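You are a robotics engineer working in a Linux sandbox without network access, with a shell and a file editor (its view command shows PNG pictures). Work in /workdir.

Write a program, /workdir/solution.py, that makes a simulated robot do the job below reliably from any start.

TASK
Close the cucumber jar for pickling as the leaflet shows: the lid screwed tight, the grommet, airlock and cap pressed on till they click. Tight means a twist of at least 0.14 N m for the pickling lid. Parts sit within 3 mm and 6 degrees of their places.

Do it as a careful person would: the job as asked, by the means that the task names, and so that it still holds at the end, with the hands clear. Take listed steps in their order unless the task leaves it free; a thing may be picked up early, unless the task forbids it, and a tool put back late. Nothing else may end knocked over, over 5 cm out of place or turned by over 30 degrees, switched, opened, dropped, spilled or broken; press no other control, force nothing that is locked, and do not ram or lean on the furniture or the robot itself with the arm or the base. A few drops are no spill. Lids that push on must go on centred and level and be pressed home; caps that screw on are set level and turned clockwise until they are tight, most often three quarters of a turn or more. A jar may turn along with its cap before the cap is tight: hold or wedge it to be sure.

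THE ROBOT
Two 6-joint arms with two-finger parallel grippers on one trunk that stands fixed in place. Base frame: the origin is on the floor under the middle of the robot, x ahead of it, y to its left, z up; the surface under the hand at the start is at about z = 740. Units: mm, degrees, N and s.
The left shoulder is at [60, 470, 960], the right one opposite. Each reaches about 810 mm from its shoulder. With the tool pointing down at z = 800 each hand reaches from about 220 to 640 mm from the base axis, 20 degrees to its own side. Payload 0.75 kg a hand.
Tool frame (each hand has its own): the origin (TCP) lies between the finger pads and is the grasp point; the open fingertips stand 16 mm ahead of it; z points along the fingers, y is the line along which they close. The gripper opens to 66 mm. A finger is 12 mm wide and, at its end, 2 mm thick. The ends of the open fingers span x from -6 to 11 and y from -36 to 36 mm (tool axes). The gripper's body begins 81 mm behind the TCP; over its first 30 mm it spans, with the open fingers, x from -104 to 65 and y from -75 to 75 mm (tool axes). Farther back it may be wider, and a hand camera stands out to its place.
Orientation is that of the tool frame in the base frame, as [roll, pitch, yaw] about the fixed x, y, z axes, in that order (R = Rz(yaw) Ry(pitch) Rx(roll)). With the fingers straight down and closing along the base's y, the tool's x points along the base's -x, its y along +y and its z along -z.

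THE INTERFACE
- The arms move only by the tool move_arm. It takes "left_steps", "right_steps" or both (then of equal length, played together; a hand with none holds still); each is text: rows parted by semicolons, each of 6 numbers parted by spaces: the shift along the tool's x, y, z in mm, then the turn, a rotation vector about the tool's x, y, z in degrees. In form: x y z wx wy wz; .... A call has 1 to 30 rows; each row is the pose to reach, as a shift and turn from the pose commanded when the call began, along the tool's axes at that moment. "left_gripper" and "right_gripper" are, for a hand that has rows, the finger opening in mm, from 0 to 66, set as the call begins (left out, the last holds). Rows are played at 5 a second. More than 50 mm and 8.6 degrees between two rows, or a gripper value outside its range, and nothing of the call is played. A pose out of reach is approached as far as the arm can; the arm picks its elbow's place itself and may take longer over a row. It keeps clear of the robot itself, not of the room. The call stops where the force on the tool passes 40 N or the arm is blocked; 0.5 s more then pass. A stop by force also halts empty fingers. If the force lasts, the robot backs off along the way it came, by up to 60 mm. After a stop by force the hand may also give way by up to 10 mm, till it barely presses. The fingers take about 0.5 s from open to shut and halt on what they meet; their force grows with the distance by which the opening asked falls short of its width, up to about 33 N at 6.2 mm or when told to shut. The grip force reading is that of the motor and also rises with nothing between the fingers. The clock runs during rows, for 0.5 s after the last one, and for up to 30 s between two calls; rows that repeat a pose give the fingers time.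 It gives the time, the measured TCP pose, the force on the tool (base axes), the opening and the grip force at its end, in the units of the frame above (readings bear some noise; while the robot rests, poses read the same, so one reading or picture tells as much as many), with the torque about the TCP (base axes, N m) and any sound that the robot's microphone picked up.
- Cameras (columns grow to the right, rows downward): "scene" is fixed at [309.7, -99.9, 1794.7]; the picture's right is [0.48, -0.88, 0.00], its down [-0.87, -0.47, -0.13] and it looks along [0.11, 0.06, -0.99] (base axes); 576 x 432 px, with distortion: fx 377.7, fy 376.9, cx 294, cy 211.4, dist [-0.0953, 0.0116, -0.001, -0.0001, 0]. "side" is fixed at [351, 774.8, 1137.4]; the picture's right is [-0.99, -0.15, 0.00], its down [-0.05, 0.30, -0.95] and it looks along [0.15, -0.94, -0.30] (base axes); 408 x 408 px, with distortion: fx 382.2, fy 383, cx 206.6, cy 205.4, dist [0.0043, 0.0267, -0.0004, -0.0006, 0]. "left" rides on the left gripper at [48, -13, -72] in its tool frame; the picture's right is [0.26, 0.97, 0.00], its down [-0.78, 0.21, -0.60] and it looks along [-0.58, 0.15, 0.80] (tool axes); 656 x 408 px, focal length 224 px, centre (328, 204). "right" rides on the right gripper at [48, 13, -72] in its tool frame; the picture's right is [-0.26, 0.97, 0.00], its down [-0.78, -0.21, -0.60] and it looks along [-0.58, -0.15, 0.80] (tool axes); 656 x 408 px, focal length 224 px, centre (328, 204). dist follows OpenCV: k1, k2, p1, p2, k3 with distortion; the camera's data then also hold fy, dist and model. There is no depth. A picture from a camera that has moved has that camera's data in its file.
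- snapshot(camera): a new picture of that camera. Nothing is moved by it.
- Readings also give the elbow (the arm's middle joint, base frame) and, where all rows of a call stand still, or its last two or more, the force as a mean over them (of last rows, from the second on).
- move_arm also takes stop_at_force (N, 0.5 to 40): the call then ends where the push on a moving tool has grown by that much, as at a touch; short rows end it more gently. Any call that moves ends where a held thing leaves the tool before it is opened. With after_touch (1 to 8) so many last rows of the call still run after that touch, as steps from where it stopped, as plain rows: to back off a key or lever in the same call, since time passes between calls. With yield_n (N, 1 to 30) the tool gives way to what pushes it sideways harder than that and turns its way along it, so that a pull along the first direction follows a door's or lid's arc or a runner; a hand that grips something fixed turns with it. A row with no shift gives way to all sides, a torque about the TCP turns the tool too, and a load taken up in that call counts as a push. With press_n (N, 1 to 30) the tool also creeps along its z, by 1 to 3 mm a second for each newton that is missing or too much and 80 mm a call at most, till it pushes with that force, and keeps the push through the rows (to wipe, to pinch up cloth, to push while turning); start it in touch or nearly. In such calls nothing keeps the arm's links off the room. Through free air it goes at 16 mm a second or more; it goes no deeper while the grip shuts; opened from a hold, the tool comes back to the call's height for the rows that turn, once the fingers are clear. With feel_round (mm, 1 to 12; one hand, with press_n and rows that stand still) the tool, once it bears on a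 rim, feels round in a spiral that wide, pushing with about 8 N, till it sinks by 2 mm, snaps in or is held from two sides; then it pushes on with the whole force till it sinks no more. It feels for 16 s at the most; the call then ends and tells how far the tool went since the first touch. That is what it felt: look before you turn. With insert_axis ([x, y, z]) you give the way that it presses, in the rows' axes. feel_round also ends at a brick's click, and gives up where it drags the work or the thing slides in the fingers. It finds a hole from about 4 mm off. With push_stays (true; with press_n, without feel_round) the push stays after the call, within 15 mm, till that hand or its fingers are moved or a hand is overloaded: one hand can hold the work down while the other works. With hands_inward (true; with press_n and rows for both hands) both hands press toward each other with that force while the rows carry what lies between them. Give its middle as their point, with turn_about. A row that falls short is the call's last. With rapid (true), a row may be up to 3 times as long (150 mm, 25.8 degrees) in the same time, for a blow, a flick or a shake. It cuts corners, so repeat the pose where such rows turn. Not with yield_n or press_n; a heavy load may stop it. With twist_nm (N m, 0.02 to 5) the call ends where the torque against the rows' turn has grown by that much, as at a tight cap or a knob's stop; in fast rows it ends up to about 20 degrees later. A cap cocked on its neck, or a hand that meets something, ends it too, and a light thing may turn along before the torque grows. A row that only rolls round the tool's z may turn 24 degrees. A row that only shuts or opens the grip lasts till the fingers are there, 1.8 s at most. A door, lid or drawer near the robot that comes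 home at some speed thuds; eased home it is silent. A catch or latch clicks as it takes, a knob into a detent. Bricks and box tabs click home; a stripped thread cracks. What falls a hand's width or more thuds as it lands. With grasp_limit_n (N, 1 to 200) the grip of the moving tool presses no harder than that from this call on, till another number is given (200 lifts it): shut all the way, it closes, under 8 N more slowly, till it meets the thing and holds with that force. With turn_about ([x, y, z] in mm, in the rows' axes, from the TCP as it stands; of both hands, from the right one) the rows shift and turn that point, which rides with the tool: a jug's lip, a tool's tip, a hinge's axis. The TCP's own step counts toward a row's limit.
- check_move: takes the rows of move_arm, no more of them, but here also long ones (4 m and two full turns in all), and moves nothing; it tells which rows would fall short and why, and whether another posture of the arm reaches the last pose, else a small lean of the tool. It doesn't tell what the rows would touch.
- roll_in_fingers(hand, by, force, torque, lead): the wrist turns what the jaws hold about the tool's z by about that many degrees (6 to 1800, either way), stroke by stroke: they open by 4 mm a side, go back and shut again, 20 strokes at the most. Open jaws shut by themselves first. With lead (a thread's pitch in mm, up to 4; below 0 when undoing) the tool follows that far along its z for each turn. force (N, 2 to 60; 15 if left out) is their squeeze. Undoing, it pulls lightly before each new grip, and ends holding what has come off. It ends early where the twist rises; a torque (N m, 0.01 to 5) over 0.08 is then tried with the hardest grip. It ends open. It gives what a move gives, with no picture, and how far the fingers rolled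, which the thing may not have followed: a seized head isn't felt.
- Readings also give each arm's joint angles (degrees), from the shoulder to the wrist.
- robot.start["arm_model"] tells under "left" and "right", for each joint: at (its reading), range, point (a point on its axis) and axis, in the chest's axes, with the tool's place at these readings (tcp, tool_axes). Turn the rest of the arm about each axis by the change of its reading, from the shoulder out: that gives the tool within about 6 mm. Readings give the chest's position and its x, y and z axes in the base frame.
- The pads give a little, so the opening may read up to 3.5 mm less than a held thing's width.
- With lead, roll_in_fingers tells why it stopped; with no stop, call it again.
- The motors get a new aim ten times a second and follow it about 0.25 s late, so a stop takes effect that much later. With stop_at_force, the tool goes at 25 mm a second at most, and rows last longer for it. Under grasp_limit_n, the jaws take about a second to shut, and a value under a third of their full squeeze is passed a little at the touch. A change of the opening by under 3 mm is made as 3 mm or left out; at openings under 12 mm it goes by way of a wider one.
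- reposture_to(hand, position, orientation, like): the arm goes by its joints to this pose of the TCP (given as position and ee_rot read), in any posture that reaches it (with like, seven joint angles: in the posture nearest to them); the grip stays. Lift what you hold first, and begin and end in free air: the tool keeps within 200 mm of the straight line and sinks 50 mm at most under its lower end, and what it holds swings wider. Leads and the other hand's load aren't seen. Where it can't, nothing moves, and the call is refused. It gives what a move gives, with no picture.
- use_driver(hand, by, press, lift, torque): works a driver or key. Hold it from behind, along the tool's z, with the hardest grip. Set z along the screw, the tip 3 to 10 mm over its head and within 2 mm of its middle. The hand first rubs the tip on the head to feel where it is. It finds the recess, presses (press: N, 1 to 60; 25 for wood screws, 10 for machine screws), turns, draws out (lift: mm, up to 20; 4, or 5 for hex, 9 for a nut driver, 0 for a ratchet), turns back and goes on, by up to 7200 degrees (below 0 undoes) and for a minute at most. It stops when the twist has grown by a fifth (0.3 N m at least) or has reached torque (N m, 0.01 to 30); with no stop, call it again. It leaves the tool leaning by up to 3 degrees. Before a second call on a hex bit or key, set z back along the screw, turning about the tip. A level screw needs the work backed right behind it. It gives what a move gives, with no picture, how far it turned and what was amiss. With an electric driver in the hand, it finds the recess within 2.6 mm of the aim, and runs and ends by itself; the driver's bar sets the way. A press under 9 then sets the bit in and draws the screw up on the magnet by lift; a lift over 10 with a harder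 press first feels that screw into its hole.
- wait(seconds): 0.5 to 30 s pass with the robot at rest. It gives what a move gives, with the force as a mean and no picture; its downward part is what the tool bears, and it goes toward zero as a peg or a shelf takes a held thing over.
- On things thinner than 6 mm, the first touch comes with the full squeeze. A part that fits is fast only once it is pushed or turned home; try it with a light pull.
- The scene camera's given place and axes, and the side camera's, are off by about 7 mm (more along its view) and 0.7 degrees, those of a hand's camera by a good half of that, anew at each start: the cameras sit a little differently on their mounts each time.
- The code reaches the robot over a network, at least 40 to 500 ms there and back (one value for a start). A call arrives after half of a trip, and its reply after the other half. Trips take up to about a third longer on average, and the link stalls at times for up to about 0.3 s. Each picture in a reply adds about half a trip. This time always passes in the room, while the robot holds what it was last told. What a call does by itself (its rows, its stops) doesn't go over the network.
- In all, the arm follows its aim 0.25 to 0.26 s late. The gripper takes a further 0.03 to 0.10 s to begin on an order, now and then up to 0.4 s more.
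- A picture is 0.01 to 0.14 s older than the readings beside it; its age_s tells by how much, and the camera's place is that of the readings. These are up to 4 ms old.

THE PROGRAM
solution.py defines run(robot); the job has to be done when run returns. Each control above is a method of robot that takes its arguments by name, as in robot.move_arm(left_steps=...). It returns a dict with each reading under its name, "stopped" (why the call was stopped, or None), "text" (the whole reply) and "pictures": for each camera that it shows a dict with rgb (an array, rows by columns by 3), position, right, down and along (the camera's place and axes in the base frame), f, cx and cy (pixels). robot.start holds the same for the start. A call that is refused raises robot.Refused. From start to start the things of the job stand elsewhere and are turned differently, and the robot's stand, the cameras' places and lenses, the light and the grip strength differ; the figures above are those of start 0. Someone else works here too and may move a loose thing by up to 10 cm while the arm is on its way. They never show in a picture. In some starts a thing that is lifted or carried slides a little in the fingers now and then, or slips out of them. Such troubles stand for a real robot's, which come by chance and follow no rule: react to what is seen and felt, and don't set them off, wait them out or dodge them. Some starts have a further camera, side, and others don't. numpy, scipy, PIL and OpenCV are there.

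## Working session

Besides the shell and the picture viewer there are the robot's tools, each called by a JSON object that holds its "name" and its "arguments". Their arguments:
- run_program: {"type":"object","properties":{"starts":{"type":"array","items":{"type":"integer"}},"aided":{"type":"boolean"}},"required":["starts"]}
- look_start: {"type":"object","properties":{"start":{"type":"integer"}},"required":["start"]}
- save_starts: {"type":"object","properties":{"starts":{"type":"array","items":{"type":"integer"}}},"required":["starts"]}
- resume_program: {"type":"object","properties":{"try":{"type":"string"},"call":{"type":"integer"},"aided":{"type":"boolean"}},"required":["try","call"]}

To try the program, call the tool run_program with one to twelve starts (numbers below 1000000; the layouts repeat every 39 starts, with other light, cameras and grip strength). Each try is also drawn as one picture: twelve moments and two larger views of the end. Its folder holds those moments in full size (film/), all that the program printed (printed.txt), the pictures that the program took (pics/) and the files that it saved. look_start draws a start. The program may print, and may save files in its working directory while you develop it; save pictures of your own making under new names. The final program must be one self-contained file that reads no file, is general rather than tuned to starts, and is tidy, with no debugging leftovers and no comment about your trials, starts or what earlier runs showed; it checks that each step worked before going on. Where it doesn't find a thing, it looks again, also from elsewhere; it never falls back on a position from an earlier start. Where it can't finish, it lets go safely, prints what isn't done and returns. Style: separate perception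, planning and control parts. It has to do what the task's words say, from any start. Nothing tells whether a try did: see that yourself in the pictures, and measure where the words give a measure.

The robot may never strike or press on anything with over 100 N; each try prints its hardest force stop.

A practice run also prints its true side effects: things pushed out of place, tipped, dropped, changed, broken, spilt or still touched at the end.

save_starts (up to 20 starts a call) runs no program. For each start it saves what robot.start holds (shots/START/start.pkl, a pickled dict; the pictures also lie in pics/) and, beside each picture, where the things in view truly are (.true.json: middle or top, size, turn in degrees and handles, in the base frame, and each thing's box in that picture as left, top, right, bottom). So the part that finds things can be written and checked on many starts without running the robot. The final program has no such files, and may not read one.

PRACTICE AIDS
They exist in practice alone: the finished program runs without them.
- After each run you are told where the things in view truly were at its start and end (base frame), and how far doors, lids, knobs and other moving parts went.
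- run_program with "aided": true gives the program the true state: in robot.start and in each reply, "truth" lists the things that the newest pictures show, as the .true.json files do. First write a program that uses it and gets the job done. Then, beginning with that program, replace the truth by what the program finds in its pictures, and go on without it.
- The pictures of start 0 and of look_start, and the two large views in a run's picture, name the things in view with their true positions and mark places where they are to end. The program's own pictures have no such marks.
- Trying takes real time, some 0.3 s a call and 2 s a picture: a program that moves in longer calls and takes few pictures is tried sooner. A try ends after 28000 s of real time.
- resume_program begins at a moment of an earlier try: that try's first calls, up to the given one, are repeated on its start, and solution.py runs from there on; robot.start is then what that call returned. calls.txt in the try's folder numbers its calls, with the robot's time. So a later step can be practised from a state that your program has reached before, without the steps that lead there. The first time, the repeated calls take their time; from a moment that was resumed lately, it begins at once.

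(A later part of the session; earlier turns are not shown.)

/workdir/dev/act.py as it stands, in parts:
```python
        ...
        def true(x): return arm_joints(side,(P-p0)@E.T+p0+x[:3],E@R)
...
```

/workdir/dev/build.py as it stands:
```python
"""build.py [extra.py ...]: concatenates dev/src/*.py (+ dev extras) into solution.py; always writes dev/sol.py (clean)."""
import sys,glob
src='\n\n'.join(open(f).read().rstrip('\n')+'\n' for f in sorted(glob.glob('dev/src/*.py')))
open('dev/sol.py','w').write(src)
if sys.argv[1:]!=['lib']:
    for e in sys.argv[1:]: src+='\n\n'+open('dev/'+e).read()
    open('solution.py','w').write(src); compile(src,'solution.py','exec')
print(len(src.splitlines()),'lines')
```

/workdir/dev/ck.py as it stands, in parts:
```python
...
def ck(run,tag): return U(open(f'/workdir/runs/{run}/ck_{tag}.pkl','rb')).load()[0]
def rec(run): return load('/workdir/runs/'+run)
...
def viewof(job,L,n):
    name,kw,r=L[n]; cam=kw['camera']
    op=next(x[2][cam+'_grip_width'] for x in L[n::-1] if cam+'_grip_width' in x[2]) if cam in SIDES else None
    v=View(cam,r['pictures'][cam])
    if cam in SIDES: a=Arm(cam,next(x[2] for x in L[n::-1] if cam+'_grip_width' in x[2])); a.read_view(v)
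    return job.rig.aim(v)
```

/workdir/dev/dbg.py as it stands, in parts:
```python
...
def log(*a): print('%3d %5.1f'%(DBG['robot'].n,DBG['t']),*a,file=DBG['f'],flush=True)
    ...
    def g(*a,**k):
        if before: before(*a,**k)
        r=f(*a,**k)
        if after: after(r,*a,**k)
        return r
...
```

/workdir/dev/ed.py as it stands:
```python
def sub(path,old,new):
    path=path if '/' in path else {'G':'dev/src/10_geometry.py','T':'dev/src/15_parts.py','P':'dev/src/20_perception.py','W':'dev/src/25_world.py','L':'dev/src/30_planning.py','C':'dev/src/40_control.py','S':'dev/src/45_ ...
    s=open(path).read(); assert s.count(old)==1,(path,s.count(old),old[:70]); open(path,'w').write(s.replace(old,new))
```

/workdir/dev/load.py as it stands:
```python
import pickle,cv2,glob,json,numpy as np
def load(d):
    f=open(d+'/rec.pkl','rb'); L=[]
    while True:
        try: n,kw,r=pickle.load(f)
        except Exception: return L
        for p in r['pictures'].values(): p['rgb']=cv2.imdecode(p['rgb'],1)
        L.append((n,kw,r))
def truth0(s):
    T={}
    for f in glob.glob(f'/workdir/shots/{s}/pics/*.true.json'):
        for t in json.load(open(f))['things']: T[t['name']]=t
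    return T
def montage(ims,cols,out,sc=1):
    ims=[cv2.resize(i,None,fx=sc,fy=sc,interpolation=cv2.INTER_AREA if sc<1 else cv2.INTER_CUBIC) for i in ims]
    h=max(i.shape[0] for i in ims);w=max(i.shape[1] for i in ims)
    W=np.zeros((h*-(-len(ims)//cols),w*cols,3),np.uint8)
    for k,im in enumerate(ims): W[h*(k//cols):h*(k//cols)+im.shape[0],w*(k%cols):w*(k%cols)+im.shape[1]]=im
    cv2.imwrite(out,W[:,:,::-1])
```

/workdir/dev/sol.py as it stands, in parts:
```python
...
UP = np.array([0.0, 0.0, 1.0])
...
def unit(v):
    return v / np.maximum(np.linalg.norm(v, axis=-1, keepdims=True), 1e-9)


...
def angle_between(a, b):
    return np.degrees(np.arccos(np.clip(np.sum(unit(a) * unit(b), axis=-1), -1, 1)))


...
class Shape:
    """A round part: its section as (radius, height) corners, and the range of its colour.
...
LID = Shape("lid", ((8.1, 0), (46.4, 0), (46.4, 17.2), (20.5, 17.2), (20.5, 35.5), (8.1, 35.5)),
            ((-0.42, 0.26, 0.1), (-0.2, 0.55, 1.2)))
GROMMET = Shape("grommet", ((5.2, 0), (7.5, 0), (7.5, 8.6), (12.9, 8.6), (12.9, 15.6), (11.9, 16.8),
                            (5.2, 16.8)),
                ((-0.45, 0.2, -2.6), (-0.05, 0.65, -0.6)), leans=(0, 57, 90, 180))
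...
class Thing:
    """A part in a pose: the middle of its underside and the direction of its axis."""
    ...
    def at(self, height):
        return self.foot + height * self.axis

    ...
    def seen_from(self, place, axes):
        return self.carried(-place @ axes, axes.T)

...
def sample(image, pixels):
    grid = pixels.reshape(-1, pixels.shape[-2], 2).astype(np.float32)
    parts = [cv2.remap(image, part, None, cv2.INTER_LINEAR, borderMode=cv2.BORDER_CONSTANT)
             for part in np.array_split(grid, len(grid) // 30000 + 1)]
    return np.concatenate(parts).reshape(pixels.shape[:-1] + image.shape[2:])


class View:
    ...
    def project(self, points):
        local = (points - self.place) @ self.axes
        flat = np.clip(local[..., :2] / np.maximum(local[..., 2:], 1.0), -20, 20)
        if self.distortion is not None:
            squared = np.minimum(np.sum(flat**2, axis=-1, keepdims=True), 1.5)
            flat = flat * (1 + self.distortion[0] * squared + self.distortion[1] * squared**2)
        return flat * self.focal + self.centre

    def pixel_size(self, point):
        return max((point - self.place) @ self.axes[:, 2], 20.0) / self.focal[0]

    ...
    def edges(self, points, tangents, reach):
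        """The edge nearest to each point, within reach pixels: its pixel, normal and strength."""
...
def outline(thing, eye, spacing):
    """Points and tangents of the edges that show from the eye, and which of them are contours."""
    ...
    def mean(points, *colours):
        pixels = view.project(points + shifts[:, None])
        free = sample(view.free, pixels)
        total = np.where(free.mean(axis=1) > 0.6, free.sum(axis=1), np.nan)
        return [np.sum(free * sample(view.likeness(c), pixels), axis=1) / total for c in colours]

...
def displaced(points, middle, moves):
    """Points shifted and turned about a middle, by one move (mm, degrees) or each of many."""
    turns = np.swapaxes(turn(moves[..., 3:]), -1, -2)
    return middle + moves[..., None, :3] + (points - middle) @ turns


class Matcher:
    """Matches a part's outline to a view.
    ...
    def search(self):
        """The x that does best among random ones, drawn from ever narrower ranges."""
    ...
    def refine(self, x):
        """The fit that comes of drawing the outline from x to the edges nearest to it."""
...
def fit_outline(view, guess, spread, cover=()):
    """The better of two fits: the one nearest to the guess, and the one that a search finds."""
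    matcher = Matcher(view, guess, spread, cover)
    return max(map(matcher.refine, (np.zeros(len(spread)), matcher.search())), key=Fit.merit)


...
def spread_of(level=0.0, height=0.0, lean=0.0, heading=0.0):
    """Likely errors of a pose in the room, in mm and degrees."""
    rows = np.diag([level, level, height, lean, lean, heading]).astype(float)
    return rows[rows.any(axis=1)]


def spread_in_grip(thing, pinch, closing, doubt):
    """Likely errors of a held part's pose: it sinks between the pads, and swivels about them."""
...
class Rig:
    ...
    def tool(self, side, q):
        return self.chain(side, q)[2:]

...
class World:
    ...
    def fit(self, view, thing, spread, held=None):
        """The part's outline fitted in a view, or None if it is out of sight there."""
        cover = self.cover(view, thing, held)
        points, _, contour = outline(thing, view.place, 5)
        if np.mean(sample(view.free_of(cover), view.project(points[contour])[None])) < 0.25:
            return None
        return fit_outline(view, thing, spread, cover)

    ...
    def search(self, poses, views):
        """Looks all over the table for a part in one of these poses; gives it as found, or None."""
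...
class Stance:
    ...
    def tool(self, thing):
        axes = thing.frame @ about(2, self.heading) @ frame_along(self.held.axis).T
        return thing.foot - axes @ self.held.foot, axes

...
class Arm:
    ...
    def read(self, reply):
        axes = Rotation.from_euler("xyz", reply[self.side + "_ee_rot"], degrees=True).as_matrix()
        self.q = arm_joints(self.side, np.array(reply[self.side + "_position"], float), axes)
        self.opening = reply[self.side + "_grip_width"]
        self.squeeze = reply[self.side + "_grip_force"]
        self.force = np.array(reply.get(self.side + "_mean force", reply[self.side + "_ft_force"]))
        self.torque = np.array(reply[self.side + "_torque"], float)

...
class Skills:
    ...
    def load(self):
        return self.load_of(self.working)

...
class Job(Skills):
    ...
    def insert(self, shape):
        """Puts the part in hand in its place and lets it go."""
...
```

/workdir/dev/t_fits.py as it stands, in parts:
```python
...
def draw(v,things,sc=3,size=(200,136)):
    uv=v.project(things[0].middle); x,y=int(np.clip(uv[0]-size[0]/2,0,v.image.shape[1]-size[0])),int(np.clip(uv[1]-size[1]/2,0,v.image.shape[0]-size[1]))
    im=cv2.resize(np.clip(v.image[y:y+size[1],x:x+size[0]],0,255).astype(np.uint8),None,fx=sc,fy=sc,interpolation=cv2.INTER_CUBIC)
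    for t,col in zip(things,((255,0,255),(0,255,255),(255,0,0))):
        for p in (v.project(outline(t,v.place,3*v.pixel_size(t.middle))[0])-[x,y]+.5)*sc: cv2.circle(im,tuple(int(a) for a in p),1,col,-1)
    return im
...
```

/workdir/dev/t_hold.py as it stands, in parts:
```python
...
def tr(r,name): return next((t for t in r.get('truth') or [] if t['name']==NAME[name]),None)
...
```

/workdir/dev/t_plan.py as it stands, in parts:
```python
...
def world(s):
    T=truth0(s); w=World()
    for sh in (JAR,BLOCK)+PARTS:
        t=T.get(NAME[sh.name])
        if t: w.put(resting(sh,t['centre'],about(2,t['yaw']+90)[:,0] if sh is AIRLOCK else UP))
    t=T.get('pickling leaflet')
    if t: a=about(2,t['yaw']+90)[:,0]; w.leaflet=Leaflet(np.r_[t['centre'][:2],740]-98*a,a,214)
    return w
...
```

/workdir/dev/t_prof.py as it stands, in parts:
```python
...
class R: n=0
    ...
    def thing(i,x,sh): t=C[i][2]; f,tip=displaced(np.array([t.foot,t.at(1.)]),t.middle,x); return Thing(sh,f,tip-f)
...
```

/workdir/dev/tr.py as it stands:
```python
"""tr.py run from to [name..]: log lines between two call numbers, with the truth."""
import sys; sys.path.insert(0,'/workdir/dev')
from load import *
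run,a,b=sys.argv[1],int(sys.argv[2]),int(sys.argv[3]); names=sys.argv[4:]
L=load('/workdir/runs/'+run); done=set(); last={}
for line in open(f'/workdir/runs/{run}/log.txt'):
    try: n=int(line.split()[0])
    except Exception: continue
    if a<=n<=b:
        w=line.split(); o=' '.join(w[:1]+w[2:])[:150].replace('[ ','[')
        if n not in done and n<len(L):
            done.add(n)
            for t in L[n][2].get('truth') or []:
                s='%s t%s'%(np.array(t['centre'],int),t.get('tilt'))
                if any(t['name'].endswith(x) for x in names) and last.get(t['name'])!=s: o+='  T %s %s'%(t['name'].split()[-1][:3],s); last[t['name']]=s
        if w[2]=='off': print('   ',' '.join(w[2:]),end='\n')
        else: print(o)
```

```bash
cd /workdir; cat > dev/t_grom.py <<'E'
import sys; sys.path.insert(0,'/workdir/dev')
from ck import *
from t_fits import draw
import re
ims=[]
for run,n in [a.split(':') for a in sys.argv[1:]]:
    n=int(n); L=rec(run); job=ck(run,'grommet'); v=viewof(job,L,n)
    lines=[l for l in open(f'runs/{run}/log.txt') if 'fit p%d grommet'%n in l]
    foot=np.array(re.search(r'foot \[(.*?)\]',lines[0]).group(1).split(),float)
    v.image=255*(np.clip(v.image,0,255)/255)**.5
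    ims.append(np.hstack([draw(v,[Thing(GROMMET,foot)][:k] or [Thing(GROMMET,foot)],5,(130,100)) if k else cv2.resize(v.image[int(v.project(foot+8.4*UP)[1]-50):,int(v.project(foot+8.4*UP)[0]-65):][:100,:130].astype(np.uint8),None,fx=5,fy=5,interpolation=cv2.INTER_CUBIC) for k in (0,1)]))
cv2.imwrite('/tmp/m.png',np.vstack(ims)[:,:,::-1])
E
python3 dev/t_grom.py 027_start15:257 027_start25:216 
```

```text
(no output)
```

View /tmp/m.png

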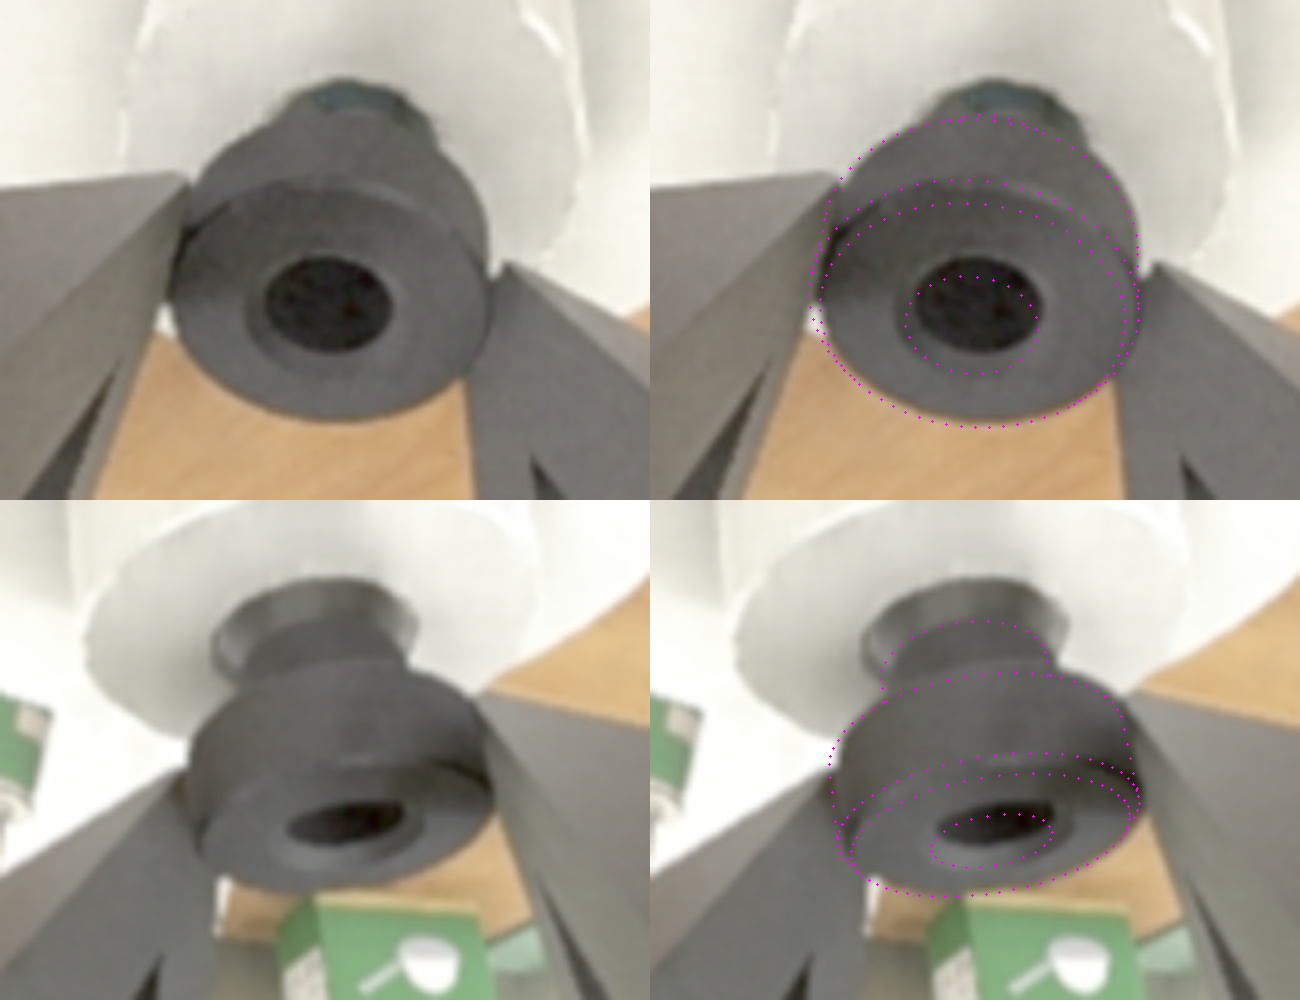

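```bash
cd /workdir; python3 - <<'E'
import json,glob
f=sorted(glob.glob('shots/0/pics/*scene*true.json'))[0]
for t in json.load(open(f)) if isinstance(json.load(open(f)),list) else json.load(open(f))['things']: print({k:v for k,v in t.items() if k in('name','size')})
E
cat > dev/t_prof2.py <<'E'
"""Refits the grommet's profile on close views (pose free per view)."""
import sys; sys.path.insert(0,'/workdir/dev')
from ck import *
import re,glob
from scipy.optimize import least_squares
V=[]
for run in sorted(glob.glob('runs/027_*'))+['runs/026_start18','runs/026_start21','runs/026_start25']:
    run=run[5:]; L=rec(run); job=ck(run,'airlock'); seen=set()
    for l in open(f'runs/{run}/log.txt'):
        m=re.search(r'fit p(\d+) grommet (\S+)/(\S+)/\S+ .*foot \[(.*?)\]',l)
        if m and m.group(1) not in seen and float(m.group(2))>.66:
            seen.add(m.group(1)); v=viewof(job,L,int(m.group(1))); t=Thing(GROMMET,np.array(m.group(4).split(),float))
            if v.pixel_size(t.middle)<.5: V.append((run,int(m.group(1)),v,t))
print(len(V))
def shape(p):
    rs,zh,rh,zc,rc,zt,rk,zk,ro=p
    return replace(GROMMET,profile=((ro,0),(rs,0),(rs,zh),(rh,zh),(rh,zc),(rc,zt),(rk,zt),(ro,zk)))
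p=np.array([7.5,8.6,12.9,15.6,12.2,16.4,6.7,14.9,5.2]); P0=p.copy()
poses=[t for *_,t in V]
for it in range(6):
    sh=shape(p); rows=[]; rhs=[]; sup=[]
    for i,(run,n,v,t0) in enumerate(V):
        sp=spread_of(1.5,1.5,1.5); m=Matcher(v,replace(t0,shape=sh),sp,()); f=m.refine(np.zeros(5)); t=f.thing; sup.append(f.support); poses[i]=t
        pts,tan,con=outline(t,v.place,2.5*m.pixel); sight=sample(m.free,v.project(pts)[None])[0]>.9
        found,nor,st=v.edges(pts,tan,2); w=sight*st
        loc=(pts-t.foot); h=loc@t.axis; rad=loc-np.outer(h,t.axis); r=np.linalg.norm(rad,axis=1); rad=unit(rad)
        C=np.array(sh.profile); # weights of the corners for each point
        W=np.zeros((len(pts),len(C)))
        for k,(a,b) in enumerate(zip(r,h)):
            best=None
            for j in range(len(C)):
                d=C[(j+1)%len(C)]-C[j]; s=np.clip(((a,b)-C[j])@d/(d@d),0,1); e=np.linalg.norm(C[j]+s*d-(a,b))
                if best is None or e<best[0]: best=(e,j,s)
            W[k,best[1]]+=1-best[2]; W[k,(best[1]+1)%len(C)]+=best[2]
        def err(q): return np.sum((v.project(q)-found)*nor,axis=1)
        e=err(pts); w=w/np.sqrt(1+(e/.7)**2)
        J=[]
        for k in range(9):
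            d=W@(np.array(shape(p+np.eye(9)[k]*.01).profile)-C); J.append((err(pts+d[:,:1]*rad+np.outer(d[:,1],t.axis))-e)/.01)
        J=np.array(J).T*w[:,None]; A=np.array([(err(displaced(pts,t.middle,s*.01))-e)/.01 for s in sp]).T*w[:,None]
        A=np.vstack([A,2*np.eye(5)]); J=np.vstack([J,np.zeros((5,9))]); e=np.r_[e*w,np.zeros(5)]
        Q=np.eye(len(A))-A@np.linalg.pinv(A); rows.append(Q@J); rhs.append(Q@e)
    J=np.vstack(rows+[3*np.eye(9)]); e=np.concatenate(rhs+[3*(p-P0)])
    print(it,p,'support %.3f'%np.mean(sup),'lean',np.mean([angle_between(t.axis,UP) for t in poses]).round(2),flush=True); p=p-np.linalg.lstsq(J,e,rcond=None)[0]
from t_fits import draw
ims=[]
for (run,n,v,_),t in list(zip(V,poses))[::max(len(V)//6,1)][:6]:
    v.image=255*(np.clip(v.image,0,255)/255)**.5; ims.append(draw(v,[t],4,(120,110)))
cv2.imwrite('/tmp/m.png',np.vstack([np.hstack(ims[:3]),np.hstack(ims[3:6])])[:,:,::-1])
E
python3 dev/t_prof2.py
```

```text
{'name': 'cucumber jar', 'size': [94.0, 94.0, 165.0]}
{'name': 'pickle press', 'size': [72.0, 72.0, 39.0]}
{'name': 'pickling weight', 'size': [68.0, 65.0, 34.0]}
{'name': 'airlock float', 'size': [23.0, 23.0, 42.0]}
{'name': 'pickling lid', 'size': [93.0, 93.0, 36.0]}
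{'name': 'grommet', 'size': [26.0, 26.0, 17.0]}
{'name': 'airlock', 'size': [34.0, 34.0, 92.0]}
{'name': 'airlock cap', 'size': [40.0, 40.0, 12.0]}
{'name': 'airlock block', 'size': [70.0, 60.0, 28.0]}
25
0 [ 7.5  8.6 12.9 15.6 12.2 16.4  6.7 14.9  5.2] support 0.803 lean 0.91
1 [ 7.56  8.21 12.84 15.58 12.37 16.35  6.57 14.84  5.14] support 0.810 lean 0.9
2 [ 7.59  8.06 12.82 15.58 12.47 16.34  6.52 14.86  5.14] support 0.815 lean 0.98
3 [ 7.59  8.02 12.81 15.59 12.54 16.33  6.49 14.89  5.15] support 0.817 lean 0.87
4 [ 7.59  8.   12.82 15.6  12.6  16.32  6.47 14.9   5.16] support 0.817 lean 0.92
5 [ 7.6   8.   12.82 15.62 12.65 16.31  6.45 14.92  5.17] support 0.819 lean 1.07
```

View /tmp/m.png

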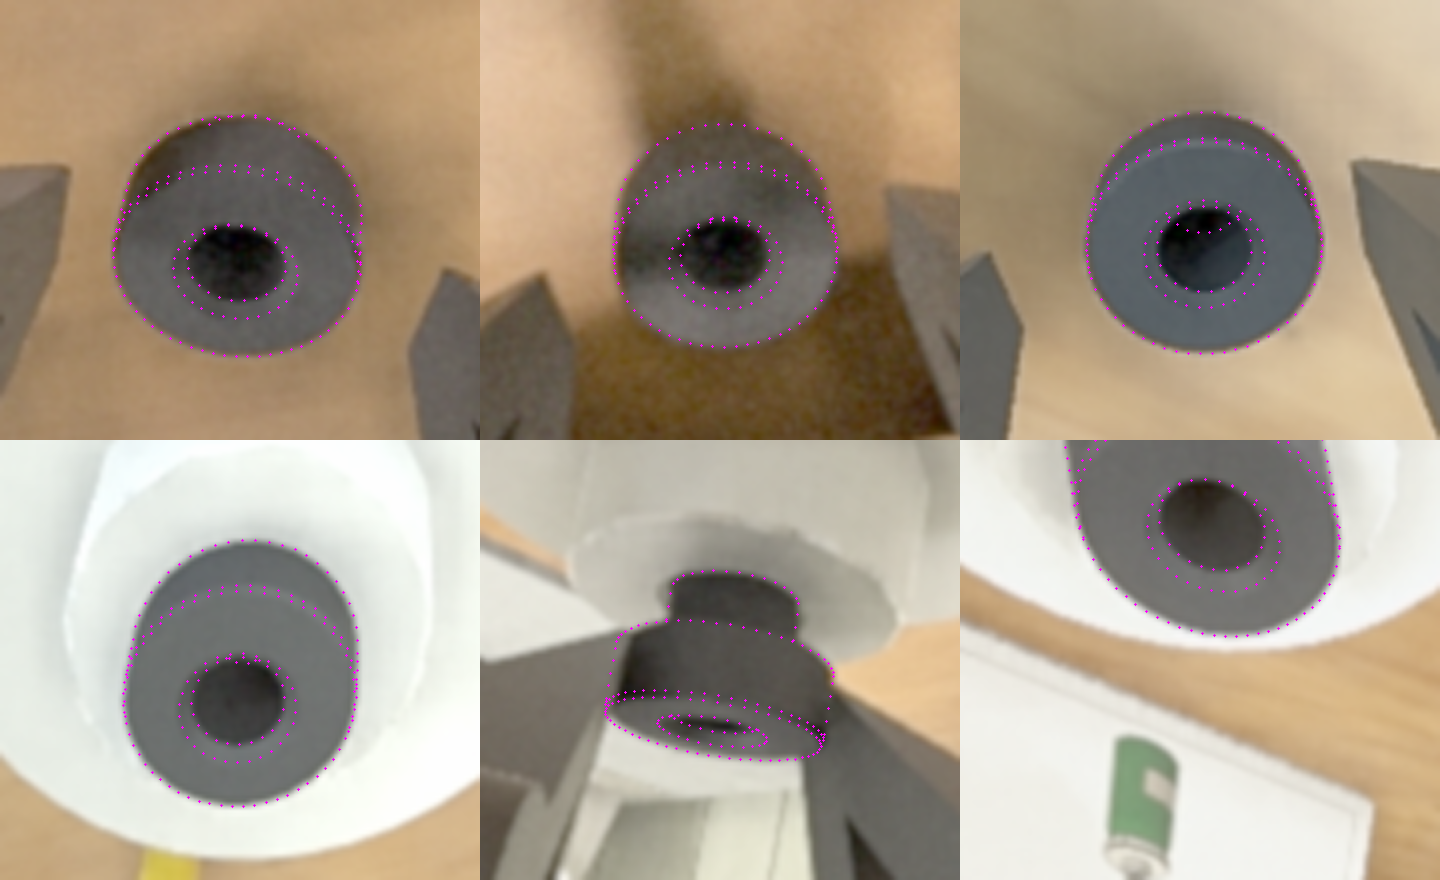

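```bash
cd /workdir; cat > /tmp/e3.py <<'E'
import sys; sys.path.insert(0,'dev')
from ed import sub
sub('T','''GROMMET = Shape("grommet", ((5.2, 0), (7.5, 0), (7.5, 8.6), (12.9, 8.6), (12.9, 15.6), (11.9, 16.8),
                            (5.2, 16.8)),''','''GROMMET = Shape("grommet", ((5.2, 0), (7.6, 0), (7.6, 8.2), (12.8, 8.2), (12.8, 16.5), (6.5, 16.5),
                            (5.2, 15.1)),''')
E
python3 /tmp/e3.py; python3 dev/build.py lib; cat > /tmp/t.py <<'E'
import sys; sys.path.insert(0,'/workdir/dev')
from ck import *
from t_hold import tr,gauge
import re,glob
for run in sorted(glob.glob('runs/027_*'))+['runs/026_start18','runs/026_start21','runs/026_start25']:
    run=run[5:]; L=rec(run); job=ck(run,'airlock'); lines=open(f'runs/{run}/log.txt').read().split('\n'); seen=set()
    for i,l in enumerate(lines):
        m=re.search(r'fit p(\d+) grommet (\S+)/(\S+)/\S+ d \[(.*?)\].*foot \[(.*?)\]',l)
        if m and m.group(1) not in seen:
            seen.add(m.group(1)); n=int(m.group(1)); foot=np.array(m.group(5).split(),float)-np.array(m.group(4).split(),float)
            v=viewof(job,L,n)
            if foot[2]>900 and v.opening<27:
                tcp,ax=job.rig.tool(v.camera,v.q); g=Thing(GROMMET,foot); o=''
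                for d in (.4,2,6):
                    f=fit_outline(v,g,spread_in_grip(g,g.at(13.5),ax[:,1],d)); o+=' | %.2f %s %.1f'%(f.support,(f.thing.middle-g.middle).round(1),angle_between(f.thing.axis,UP))
                lid=job.world.fit(v,Thing(LID,np.array([float(x) for x in re.search(r'foot \[(.*?)\]',next(k for k in lines[i:] if ' lid ' in k and 'fit' in k)).group(1).split()])),spread_of(1,.7),g.seen_from(tcp,ax))
                t=tr(L[n][2],'grommet'); tl=next(tr(x[2],'lid') for x in L[n::-1] if tr(x[2],'lid'))
                print(run,n,v.opening,o,'|| true tilt',t and t['tilt'],'true rel',t and np.subtract(t['centre'],tl['centre']),'guess rel',lid and (g.middle-lid.thing.middle).round(1))
E
python3 /tmp/t.py
```

```text
2234 lines
027_start15 257 25.2  | 0.85 [-0.5  0.9 -1.2] 0.7 | 0.88 [-0.5  0.8 -1.3] 0.9 | 0.86 [-0.5  0.9 -1.2] 1.0 || true tilt 1 true rel [-1.  0. 29.] guess rel [-0.6 -0.6 30.2]
027_start15 291 25.4  | 0.90 [ 0.5 -0.5 -0.4] 0.4 | 0.91 [ 0.7 -0.6 -0.7] 0.5 | 0.91 [ 0.8 -0.6 -0.8] 0.4 || true tilt 1 true rel [ 2.  0. 34.] guess rel [ 1.5  1.2 33.9]
027_start16 164 25.2  | 0.87 [ 0.   0.3 -0.4] 0.9 | 0.89 [-0.   0.3 -0.4] 2.6 | 0.87 [ 0.   0.4 -0.5] 2.6 || true tilt 0 true rel [-1.  0. 30.] guess rel [-1.7 -0.  29.6]
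027_start17 155 24.6  | 0.95 [ 0.2  0.4 -1. ] 0.0 | 0.95 [ 0.5  0.7 -1.9] 0.3 | 0.96 [ 0.6  0.7 -2. ] 0.4 || true tilt 0 true rel [-2.  0. 30.] guess rel [-1.6 -1.3 30.4]
027_start19 220 25.5  | 0.99 [-0.2  1.3 -1.1] 0.4 | 0.99 [ 0.1  1.3 -1.8] 1.2 | 0.99 [ 0.2  1.3 -2. ] 1.3 || true tilt 1 true rel [-2.  1. 31.] guess rel [-2.  -0.2 32.1]
027_start20 182 24.3  | 0.81 [ 0.4  0.4 -0.9] 0.4 | 0.92 [ 0.9  0.6 -2.1] 1.3 | 0.94 [ 0.9  0.6 -2.3] 1.2 || true tilt 0 true rel [-1.  0. 29.] guess rel [-1.5 -0.7 29.1]
027_start21 191 23.6  | 0.68 [-0.1 -0.7 -0.1] 1.2 | 0.63 [ 0.5 -1.  -1. ] 3.9 | 0.83 [ 2.  -1.8 -2.8] 6.4 || true tilt 6 true rel [-1. -1. 29.] guess rel [-2.4  0.8 30.5]
027_start22 247 23.8  | 0.85 [-0.2  0.1 -0.1] 1.2 | 0.81 [-0.4  0.3  0. ] 1.7 | 0.82 [-0.5  0.5  0.1] 1.7 || true tilt 2 true rel [-1.  3. 27.] guess rel [-0.9  2.4 26.3]
027_start25 216 24.7  | 0.73 [-0.5  0.5 -0.2] 0.2 | 0.75 [-0.3  0.7 -0.3] 0.5 | 0.76 [-0.2  0.8 -0.4] 0.6 || true tilt 1 true rel [-1.  0. 30.] guess rel [ 0.3 -0.9 29. ]
026_start18 198 23.8  | 0.82 [ 0.3  0.5 -0. ] 0.9 | 0.81 [ 0.4  0.5 -0.1] 1.5 | 0.83 [ 0.5  0.6 -0.2] 1.3 || true tilt 1 true rel [ 0. -1. 28.] guess rel [-1.  -0.7 27.9]
026_start21 176 23.8  | 0.59 [ 1.2 -0.6  1.2] 0.4 | 0.68 [ 2.3 -1.4  0.4] 1.6 | 0.88 [ 4.9 -2.7 -1.6] 0.8 || true tilt 2 true rel [ 2. -2. 33.] guess rel [-1.5 -0.1 33.7]
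026_start25 205 23.1  | 0.81 [ 0.2 -0.1  0.8] 0.3 | 0.81 [0.3 0.  0.7] 1.0 | 0.82 [0.3 0.  0.7] 1.0 || true tilt 0 true rel [-2.  2. 37.] guess rel [-1.3  2.1 35.9]
```

```bash
cd /workdir; n=$(grep "TROUBLE the float sits" runs/027_start16/log.txt | awk '{print $1}'); python3 dev/tr.py 027_start16 $((n-4)) $((n+25)) float | cut -c1-170 | grep -v "^    off\| mv "; echo; grep -n "STROKE\|swung" runs/027_start19/log.txt; python3 - <<'E'
import sys; sys.path.insert(0,'/workdir/dev')
from load import *
L=load('/workdir/runs/027_start19'); last=None
for n,x in enumerate(L):
    for t in x[2].get('truth') or []:
        if t['name']=='cucumber jar' and (t['centre'][:2],t['yaw'])!=last: last=(t['centre'][:2],t['yaw']); print(n,last,end='; ')
E
```

```text
262 INSPECT
264 fit p264 lid 0.99/0.43/0.91 d [-0.1 -0.2 0.4] 0.0 deg foot [233.9 -18.5 892. ]
264 fit p264 float 0.98/1.00/1.00 d [4.5 1.9 -2.1] 6.0 deg foot [238.4 -16.6 947.9]
264 TROUBLE the float sits askew
264 BACK_OFF
265 FIND_JAR
267 fit p267 lid 0.96/0.58/0.94 d [-0.1 0. -0. ] 0.0 deg foot [233.8 -18.5 892. ]
267 FIND_ON_JAR
269 fit p269 lid 0.97/0.37/0.76 d [0.6 0.3 -0.5] 0.0 deg foot [234.4 -18.2 891.5]
269 fit p269 float 0.66/1.00/0.89 d [2.4 3.4 0.7] 2.1 deg foot [236.2 -15.1 950.7]
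269 fit p269 float 0.79/1.00/1.00 d [3. 6.9 0.7] 9.9 deg foot [236.8 -11.6 950.7]
269 fit p269 float 0.59/1.00/1.00 d [-0.3 -0.6 -1.2] 1.9 deg foot [233.5 -19.1 948.8]
269 fit p269 float 0.76/1.00/0.64 d [1.3 0.4 2.8] 2.0 deg foot [235.1 -18.1 983.8]
269 fit p269 float 0.76/1.00/0.65 d [1.3 0.5 3.7] 4.0 deg foot [235.1 -18. 984.7]
269 fit p269 float 0.73/1.00/0.64 d [1.3 0.6 3.2] 3.0 deg foot [235.1 -17.9 984.2]
269 fit p269 float 0.62/1.00/0.40 d [-0. -3.3 0. ] 1.2 deg foot [233.8 -21.8 1008. ]
269 fit p269 float 0.69/1.00/0.50 d [-0.4 -1.2 -3.4] 8.3 deg foot [233.4 -19.7 1004.6]
269 fit p269 float 0.46/1.00/0.36 d [-0.2 -0.2 -1.7] 1.0 deg foot [233.6 -18.7 1006.3] BAD
269 PICK float right tilt 6 head 65 cost 13.9 [235.7 -15. 971.2]
271 fit p271 float 0.50/1.00/0.78 d [0. 1. -1.7] 0.0 deg foot [236.8 -10.6 949. ] BAD
271 TROUBLE the float is not where it was
271 BACK_OFF
273 FIND_JAR
275 fit p275 lid 0.97/0.58/0.89 d [-0.3 0.1 0.1] 0.0 deg foot [234.1 -18.1 891.6]
275 FIND_ON_JAR
277 fit p277 lid 0.87/0.38/0.84 d [-0.3 0.2 0.2] 0.0 deg foot [233.8 -18. 891.7]
277 fit p277 float 0.69/1.00/0.88 d [2.3 3. 0.6] 3.2 deg foot [236.5 -15.2 950.6]
277 fit p277 float 0.66/1.00/0.98 d [2.2 5.1 4.7] 9.0 deg foot [236.4 -13. 954.7]
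277 fit p277 float 0.71/1.00/0.88 d [2.4 3.1 0.8] 3.5 deg foot [236.6 -15. 950.8]
277 fit p277 float 0.73/1.00/0.64 d [-0. -1.5 1.5] 1.8 deg foot [234.1 -19.6 982.5]
277 fit p277 float 0.75/1.00/0.64 d [-0. -1.6 1.8] 2.0 deg foot [234.1 -19.7 982.8]
277 fit p277 float 0.76/1.00/0.64 d [-0.1 -1.5 1.7] 1.9 deg foot [234.1 -19.7 982.7]
277 fit p277 float 0.58/1.00/0.35 d [-0.7 -0.3 -2.4] 3.0 deg foot [233.5 -18.5 1005.6]
277 fit p277 float 0.69/1.00/0.50 d [-1.2 -0.5 -0.8] 10.2 deg foot [232.9 -18.6 1007.2]
277 fit p277 float 0.58/1.00/0.43 d [-0.8 -2.8 -1.7] 2.9 deg foot [233.3 -20.9 1006.3]
277 INSPECT
279 fit p279 lid 0.95/0.23/0.97 d [-0. -0.2 0.1] 0.0 deg foot [233.8 -18.2 891.8]
279 fit p279 float 0.80/0.93/1.00 d [0.3 0.4 -2. ] 0.2 deg foot [234. -17.8 948.8]
279 CHECKPOINT cap call 279
279 PICK cap right tilt 0 head 25 cost 0.9 [363.5 -331.5 746. ]
281 fit p281 cap 0.81/1.00/1.00 d [-0. -0.4 0.4] 0.0 deg foot [363.5 -331.9 740.4]
281 fit p281 cap 0.83/1.00/1.00 d [-0.1 -0.2 0.3] 0.0 deg foot [363.4 -332. 740.3]
283 fit p283 cap 0.93/1.00/1.00 d [0.5 -0. 0. ] 0.0 deg foot [363.9 -332. 740.3]
285 HELD [-1.3 0. -0.4] [0. -0. -1.]
287 fit p287 cap 0.90/0.72/1.00 d [-0. 0.2 -0.5] 0.2 deg foot [367.7 -330.1 797.5]
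287 INSERT
289 fit p289 cap 0.84/0.73/0.99 d [-0.1 0.1 -0.7] 0.0 deg foot [181.8 28.8 1025.4]
289 fit p289 cap 0.94/0.73/0.99 d [0.1 0.5 -1.2] 0.8 deg foot [182. 29.1 1024.9]
289 fit p289 cap 0.92/0.73/0.99 d [0.1 0.5 -1.3] 0.9 deg foot [182. 29.1 1024.8]
289 fit p289 lid 0.88/0.65/1.00 d [-0.3 0.2 -0.2] 0.0 deg foot [233.4 -18. 891.6]

243:144 208.5 STROKE right tilt 0 head 110 cost 2.4 160.0
251:150 224.8     swung 148.0
261:158 243.0     swung 148.0
279:170 267.8     swung 147.0
291:179 283.0     swung 5.0
293:180 284.7     swung 11.0
303:188 295.6     swung 16.0
305:189 297.4     swung 11.0
315:197 308.0     swung 8.0
317:198 309.8     swung 11.0
0 ([487.0, -190.0], -77.0); 158 ([487.0, -190.0], -78.0); 170 ([487.0, -191.0], -79.0); 179 ([487.0, -192.0], -80.0); 188 ([487.0, -193.0], -81.0); 197 ([486.0, -193.0], -91.0); 198 ([486.0, -193.0], -98.0); 
```

```bash
cd /workdir; python3 dev/tr.py 027_start19 168 204 "pickling lid" | cut -c1-220 | grep -v "^    off"; python3 - <<'E'
import sys; sys.path.insert(0,'/workdir/dev')
from load import *
import glob
for run in sorted(glob.glob('/workdir/runs/02[167]_*')):
    try: L=load(run)
    except Exception: continue
    ns=[int(l.split()[0]) for l in open(run+'/log.txt') if 'swung' in l]
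    o=''; prev=None
    for n in ns:
        r=L[n][2]; side='left' if 'left_steps' in L[n][1] else 'right'
        T={t['name']:t for t in r.get('truth') or []}
        if 'pickling lid' in T and 'cucumber jar' in T:
            rel=(T['pickling lid']['yaw']-T['cucumber jar']['yaw']); j=T['cucumber jar']['yaw']
            if prev: o+=' | %d%s tz %.2f lid %+d jar %+d'%(n,'S' if r['stopped'] else '',r[side+'_torque'][2],(rel-prev[0]+270)%360-270,j-prev[1])
            prev=(rel,j)
    print(run[-11:],o[-190:])
E
```

```text
168 mv r 2 p [485.6 -192.7 930.5] F [1.6 0.8 -0.4] tz -0.01 g 55.4 0.1  T lid [ 487 -190  912] t0
169 mv r 4 p [486.2 -192.3 930.4] F [3.8 1.6 1.6] tz -0.01 g 40.0 27.4
170 mv r 21 p [489.6 -197.5 927.3] F [1.2 -0.4 6.1] tz 0.1 g 39.8 26.8 {'twist_nm': 0.14}  T lid [ 487 -191  910] t0
170 swung 147.0
171 mv r 3 p [489.5 -197.4 927.4] F [-3.1 -1.1 -7.2] tz -0.12 g 39.8 27.3
172 mv r 2 p [489.5 -197.5 927.4] F [-0.7 -0.2 -0.8] tz 0.02 g 54.8 0.0
173 mv r 21 p [487.4 -194.1 947.1] F [4.3 3. -0.9] tz -0.06 g 54.8 0.0
174 fit p174 lid 0.70/0.92/1.00 d [-0. -0.8 0. ] 0.0 deg foot [488.8 -191.3 891.5]
175 mv r 2 p [486. -194.5 934.7] F [5.7 3.2 0.2] tz -0.03 g 54.8 0.1
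176 mv r 2 p [487.1 -193.2 931.1] F [4.7 3. 0.4] tz 0.04 g 54.8 0.1
177 mv r 2 p [486.2 -193.8 929.1] F [5.6 2.3 1.1] tz 0.07 g 54.8 0.0
178 mv r 4 p [486.1 -193.6 929.2] F [5.7 3. 0.3] tz 0.03 g 40.4 27.3
179 mv r 21 p [486.8 -194.6 928.9] F [-2.4 -1. 0.5] tz -0.17 g 40.4 26.3 {'twist_nm': 0.14} {'stopped': 'stopped in row 3 (right hand): the torque gr  T lid [ 487 -192  910] t0
179 swung 5.0
180 mv r 5 p [487. -194.3 927. ] F [0.6 -0.7 15.8] tz 0.19 g 39.3 24.7  T lid [ 487 -192  909] t0
180 swung 11.0
181 mv r 3 p [486.9 -194.1 927. ] F [-1. 0.6 1.7] tz -0.22 g 39.3 23.9
182 mv r 2 p [487.9 -193.3 925.8] F [1.6 1.3 1. ] tz -0.05 g 55.2 0.0
183 mv r 5 p [485.3 -194.9 941.4] F [0.9 0.2 -2.4] tz -0.05 g 55.4 0.0
184 fit p184 lid 0.80/0.92/1.00 d [-0.1 -0.9 -0.1] 0.0 deg foot [488.7 -192.2 891.3]
185 mv r 2 p [487. -194.3 933.6] F [5.7 2.6 -0.2] tz 0.05 g 55.4 0.0
186 mv r 2 p [485.9 -194.4 931. ] F [6.2 3.5 0.6] tz 0.02 g 55.4 0.1
187 mv r 4 p [485.9 -194.2 931.2] F [6. 3. -0.1] tz 0.05 g 40.9 27.2  T lid [ 487 -192  910] t0
188 mv r 21 p [487. -194.6 930.6] F [-2.7 1.2 1.5] tz -0.3 g 40.9 26.3 {'twist_nm': 0.14} {'stopped': 'stopped in row 4 (right hand): the torque grew  T lid [ 487 -193  909] t0
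188 swung 16.0
189 mv r 5 p [487.6 -194.7 927.5] F [1.6 0.1 15.7] tz 0.26 g 40.6 25.9
189 swung 11.0
190 mv r 3 p [487.6 -194.5 927.3] F [-1.3 0.4 -0.3] tz -0.33 g 40.5 25.7
191 mv r 2 p [487.6 -194.8 927.4] F [-1.5 -0.8 -0.7] tz -0.07 g 55.5 0.1
192 mv r 6 p [486.4 -194.3 942.5] F [5.3 3.4 0.1] tz -0.03 g 55.5 0.1
193 fit p193 lid 0.75/0.91/1.00 d [0.1 -0.8 0. ] 0.0 deg foot [488.8 -193. 891.1]
194 mv r 2 p [486.1 -194.5 933.6] F [5.4 3.7 -0.2] tz 0.03 g 55.5 0.2
195 mv r 2 p [486.4 -195.2 929. ] F [5.7 4.6 -0.4] tz 0.02 g 55.5 0.0
196 mv r 4 p [486.4 -195.5 929.1] F [2.3 1.8 0.1] tz 0.09 g 39.0 27.8
197 mv r 21 p [486.4 -195.7 929. ] F [-0.7 -0.3 0.2] tz -0.26 g 39.0 26.8 {'twist_nm': 0.14} {'stopped': 'stopped in row 3 (right hand): the torque g  T lid [ 486 -193  909] t0
197 swung 8.0
198 mv r 5 p [486.6 -195.7 928.5] F [-0.2 -1.6 17.8] tz 0.63 g 39.1 27.1
198 swung 11.0
199 mv r 3 p [486.6 -195.4 928.3] F [0. 0.3 1.2] tz -0.12 g 39.1 26.6
200 mv r 2 p [486.7 -195.6 928.4] F [-0.9 -0.2 -0.3] tz -0.11 g 55.0 0.0
201 mv r 3 p [486.5 -193.6 950.2] F [0.8 -0.2 -2.1] tz 0.01 g 55.0 0.2
201 INSPECT
202 mv r 3 p [463.8 -194.2 974.9] F [5.5 3. 1.1] tz 0.05 g 50.1 0.1
203 fit p203 lid 0.96/0.92/1.00 d [-0.8 0.1 0.2] 1.2 deg foot [488. -192.8 891.1]
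203 CHECKPOINT grommet call 203
203 PICK grommet right tilt 0 head 45 cost 0.6 [335.5 -195.7 748.4]
204 mv r 12 p [337.1 -204.5 825.4] F [0.2 0.4 0.6] tz 0.03 g 38.1 0.0
021_start10 lid -83 jar +0 | 243 tz 0.09 lid -85 jar +0 | 255 tz 0.06 lid -82 jar -1 | 263S tz -0.07 lid -31 jar +2 | 264 tz 0.26 lid -10 jar -1 | 272S tz -0.19 lid -3 jar +2 | 273 tz 0.40 lid -1 jar -2
021_start11  | 130 tz 0.10 lid -150 jar +0 | 138 tz 0.19 lid -147 jar -1 | 146S tz -0.18 lid -2 jar -1 | 147 tz 0.32 lid -10 jar +0
021_start12  | 164 tz 0.07 lid -148 jar +0 | 176 tz 0.18 lid -148 jar -1 | 188S tz -0.16 lid -3 jar +1 | 189 tz 0.34 lid -11 jar +0
021_start13  | 158 tz 0.07 lid -147 jar +0 | 166 tz 0.11 lid -147 jar +0 | 174S tz -0.21 lid -20 jar +0 | 175 tz 0.51 lid -4 jar +0
021_start14  | 130S tz -0.05 lid -17 jar -1 | 131 tz 0.12 lid -11 jar +0 | 139 tz 0.11 lid -148 jar +0 | 147S tz -0.21 lid -123 jar +0 | 148 tz 0.32 lid -10 jar +0
021_start15  | 140 tz 0.05 lid -146 jar -2 | 149 tz 0.10 lid -148 jar +0 | 158S tz -0.23 lid -7 jar -1 | 159 tz 0.27 lid -10 jar +0
/021_start8  | 178 tz 0.08 lid -150 jar +1 | 186S tz -0.13 lid -136 jar -1 | 187 tz 0.26 lid -10 jar -1 | 196S tz -0.32 lid -4 jar -1 | 197 tz 0.68 lid -3 jar -6
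/021_start9  | 148 tz 0.08 lid -147 jar +0 | 156S tz -0.23 lid -144 jar +0 | 157 tz 0.31 lid -10 jar +0
026_start15 
026_start16 
026_start17 
026_start18  | 154 tz 0.10 lid -147 jar +0 | 166S tz 0.03 lid -148 jar +0 | 167 tz 0.41 lid -9 jar +0
026_start19 
026_start20 
026_start21  | 125 tz 0.09 lid -10 jar +0 | 134 tz 0.08 lid -147 jar +0 | 144 tz 0.07 lid -146 jar -1 | 154S tz -0.18 lid -45 jar +1 | 155 tz 0.40 lid -8 jar +0
026_start22 
026_start23 
026_start24 
026_start25  lid -73 jar +0 | 140 tz 0.08 lid -68 jar -4 | 148 tz 0.06 lid -71 jar -2 | 159 tz 0.07 lid -65 jar -7 | 168 tz 0.11 lid -72 jar -1 | 181S tz -0.15 lid -24 jar -5 | 182 tz 0.43 lid -8 jar +1
026_start26 
027_start15  | 227 tz 0.06 lid -148 jar +0 | 237 tz 0.22 lid -144 jar -3 | 238 tz 0.31 lid -11 jar +0
027_start16  | 136 tz 0.08 lid -149 jar +0 | 144S tz -0.23 lid -141 jar +0 | 145 tz 0.27 lid -10 jar +0
027_start17  | 128 tz 0.08 lid -146 jar +0 | 136S tz -0.16 lid -147 jar +0 | 137 tz 0.41 lid -10 jar +0
027_start19 id -145 jar -1 | 179S tz -0.17 lid -4 jar -1 | 180 tz 0.19 lid -5 jar +0 | 188S tz -0.30 lid -15 jar -1 | 189 tz 0.26 lid -1 jar +0 | 197S tz -0.26 lid +2 jar -10 | 198 tz 0.63 lid -2 jar -7
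027_start20  | 151 tz 0.04 lid -149 jar +0 | 159 tz 0.27 lid -145 jar -3 | 160 tz 0.68 lid -9 jar -1
027_start21  | 163 tz 0.10 lid -148 jar +0 | 171S tz -0.26 lid -142 jar +0 | 172 tz 0.35 lid -10 jar +0
027_start22  | 169 tz 0.07 lid -148 jar +0 | 178S tz -0.25 lid -146 jar +0 | 179 tz 0.48 lid -9 jar +0
027_start25  lid -72 jar +0 | 159 tz 0.08 lid -70 jar +0 | 171 tz 0.08 lid -72 jar +0 | 179 tz 0.09 lid -69 jar +0 | 187 tz 0.10 lid -72 jar +0 | 195S tz -0.14 lid -18 jar +2 | 196 tz 0.30 lid -5 jar -1
```

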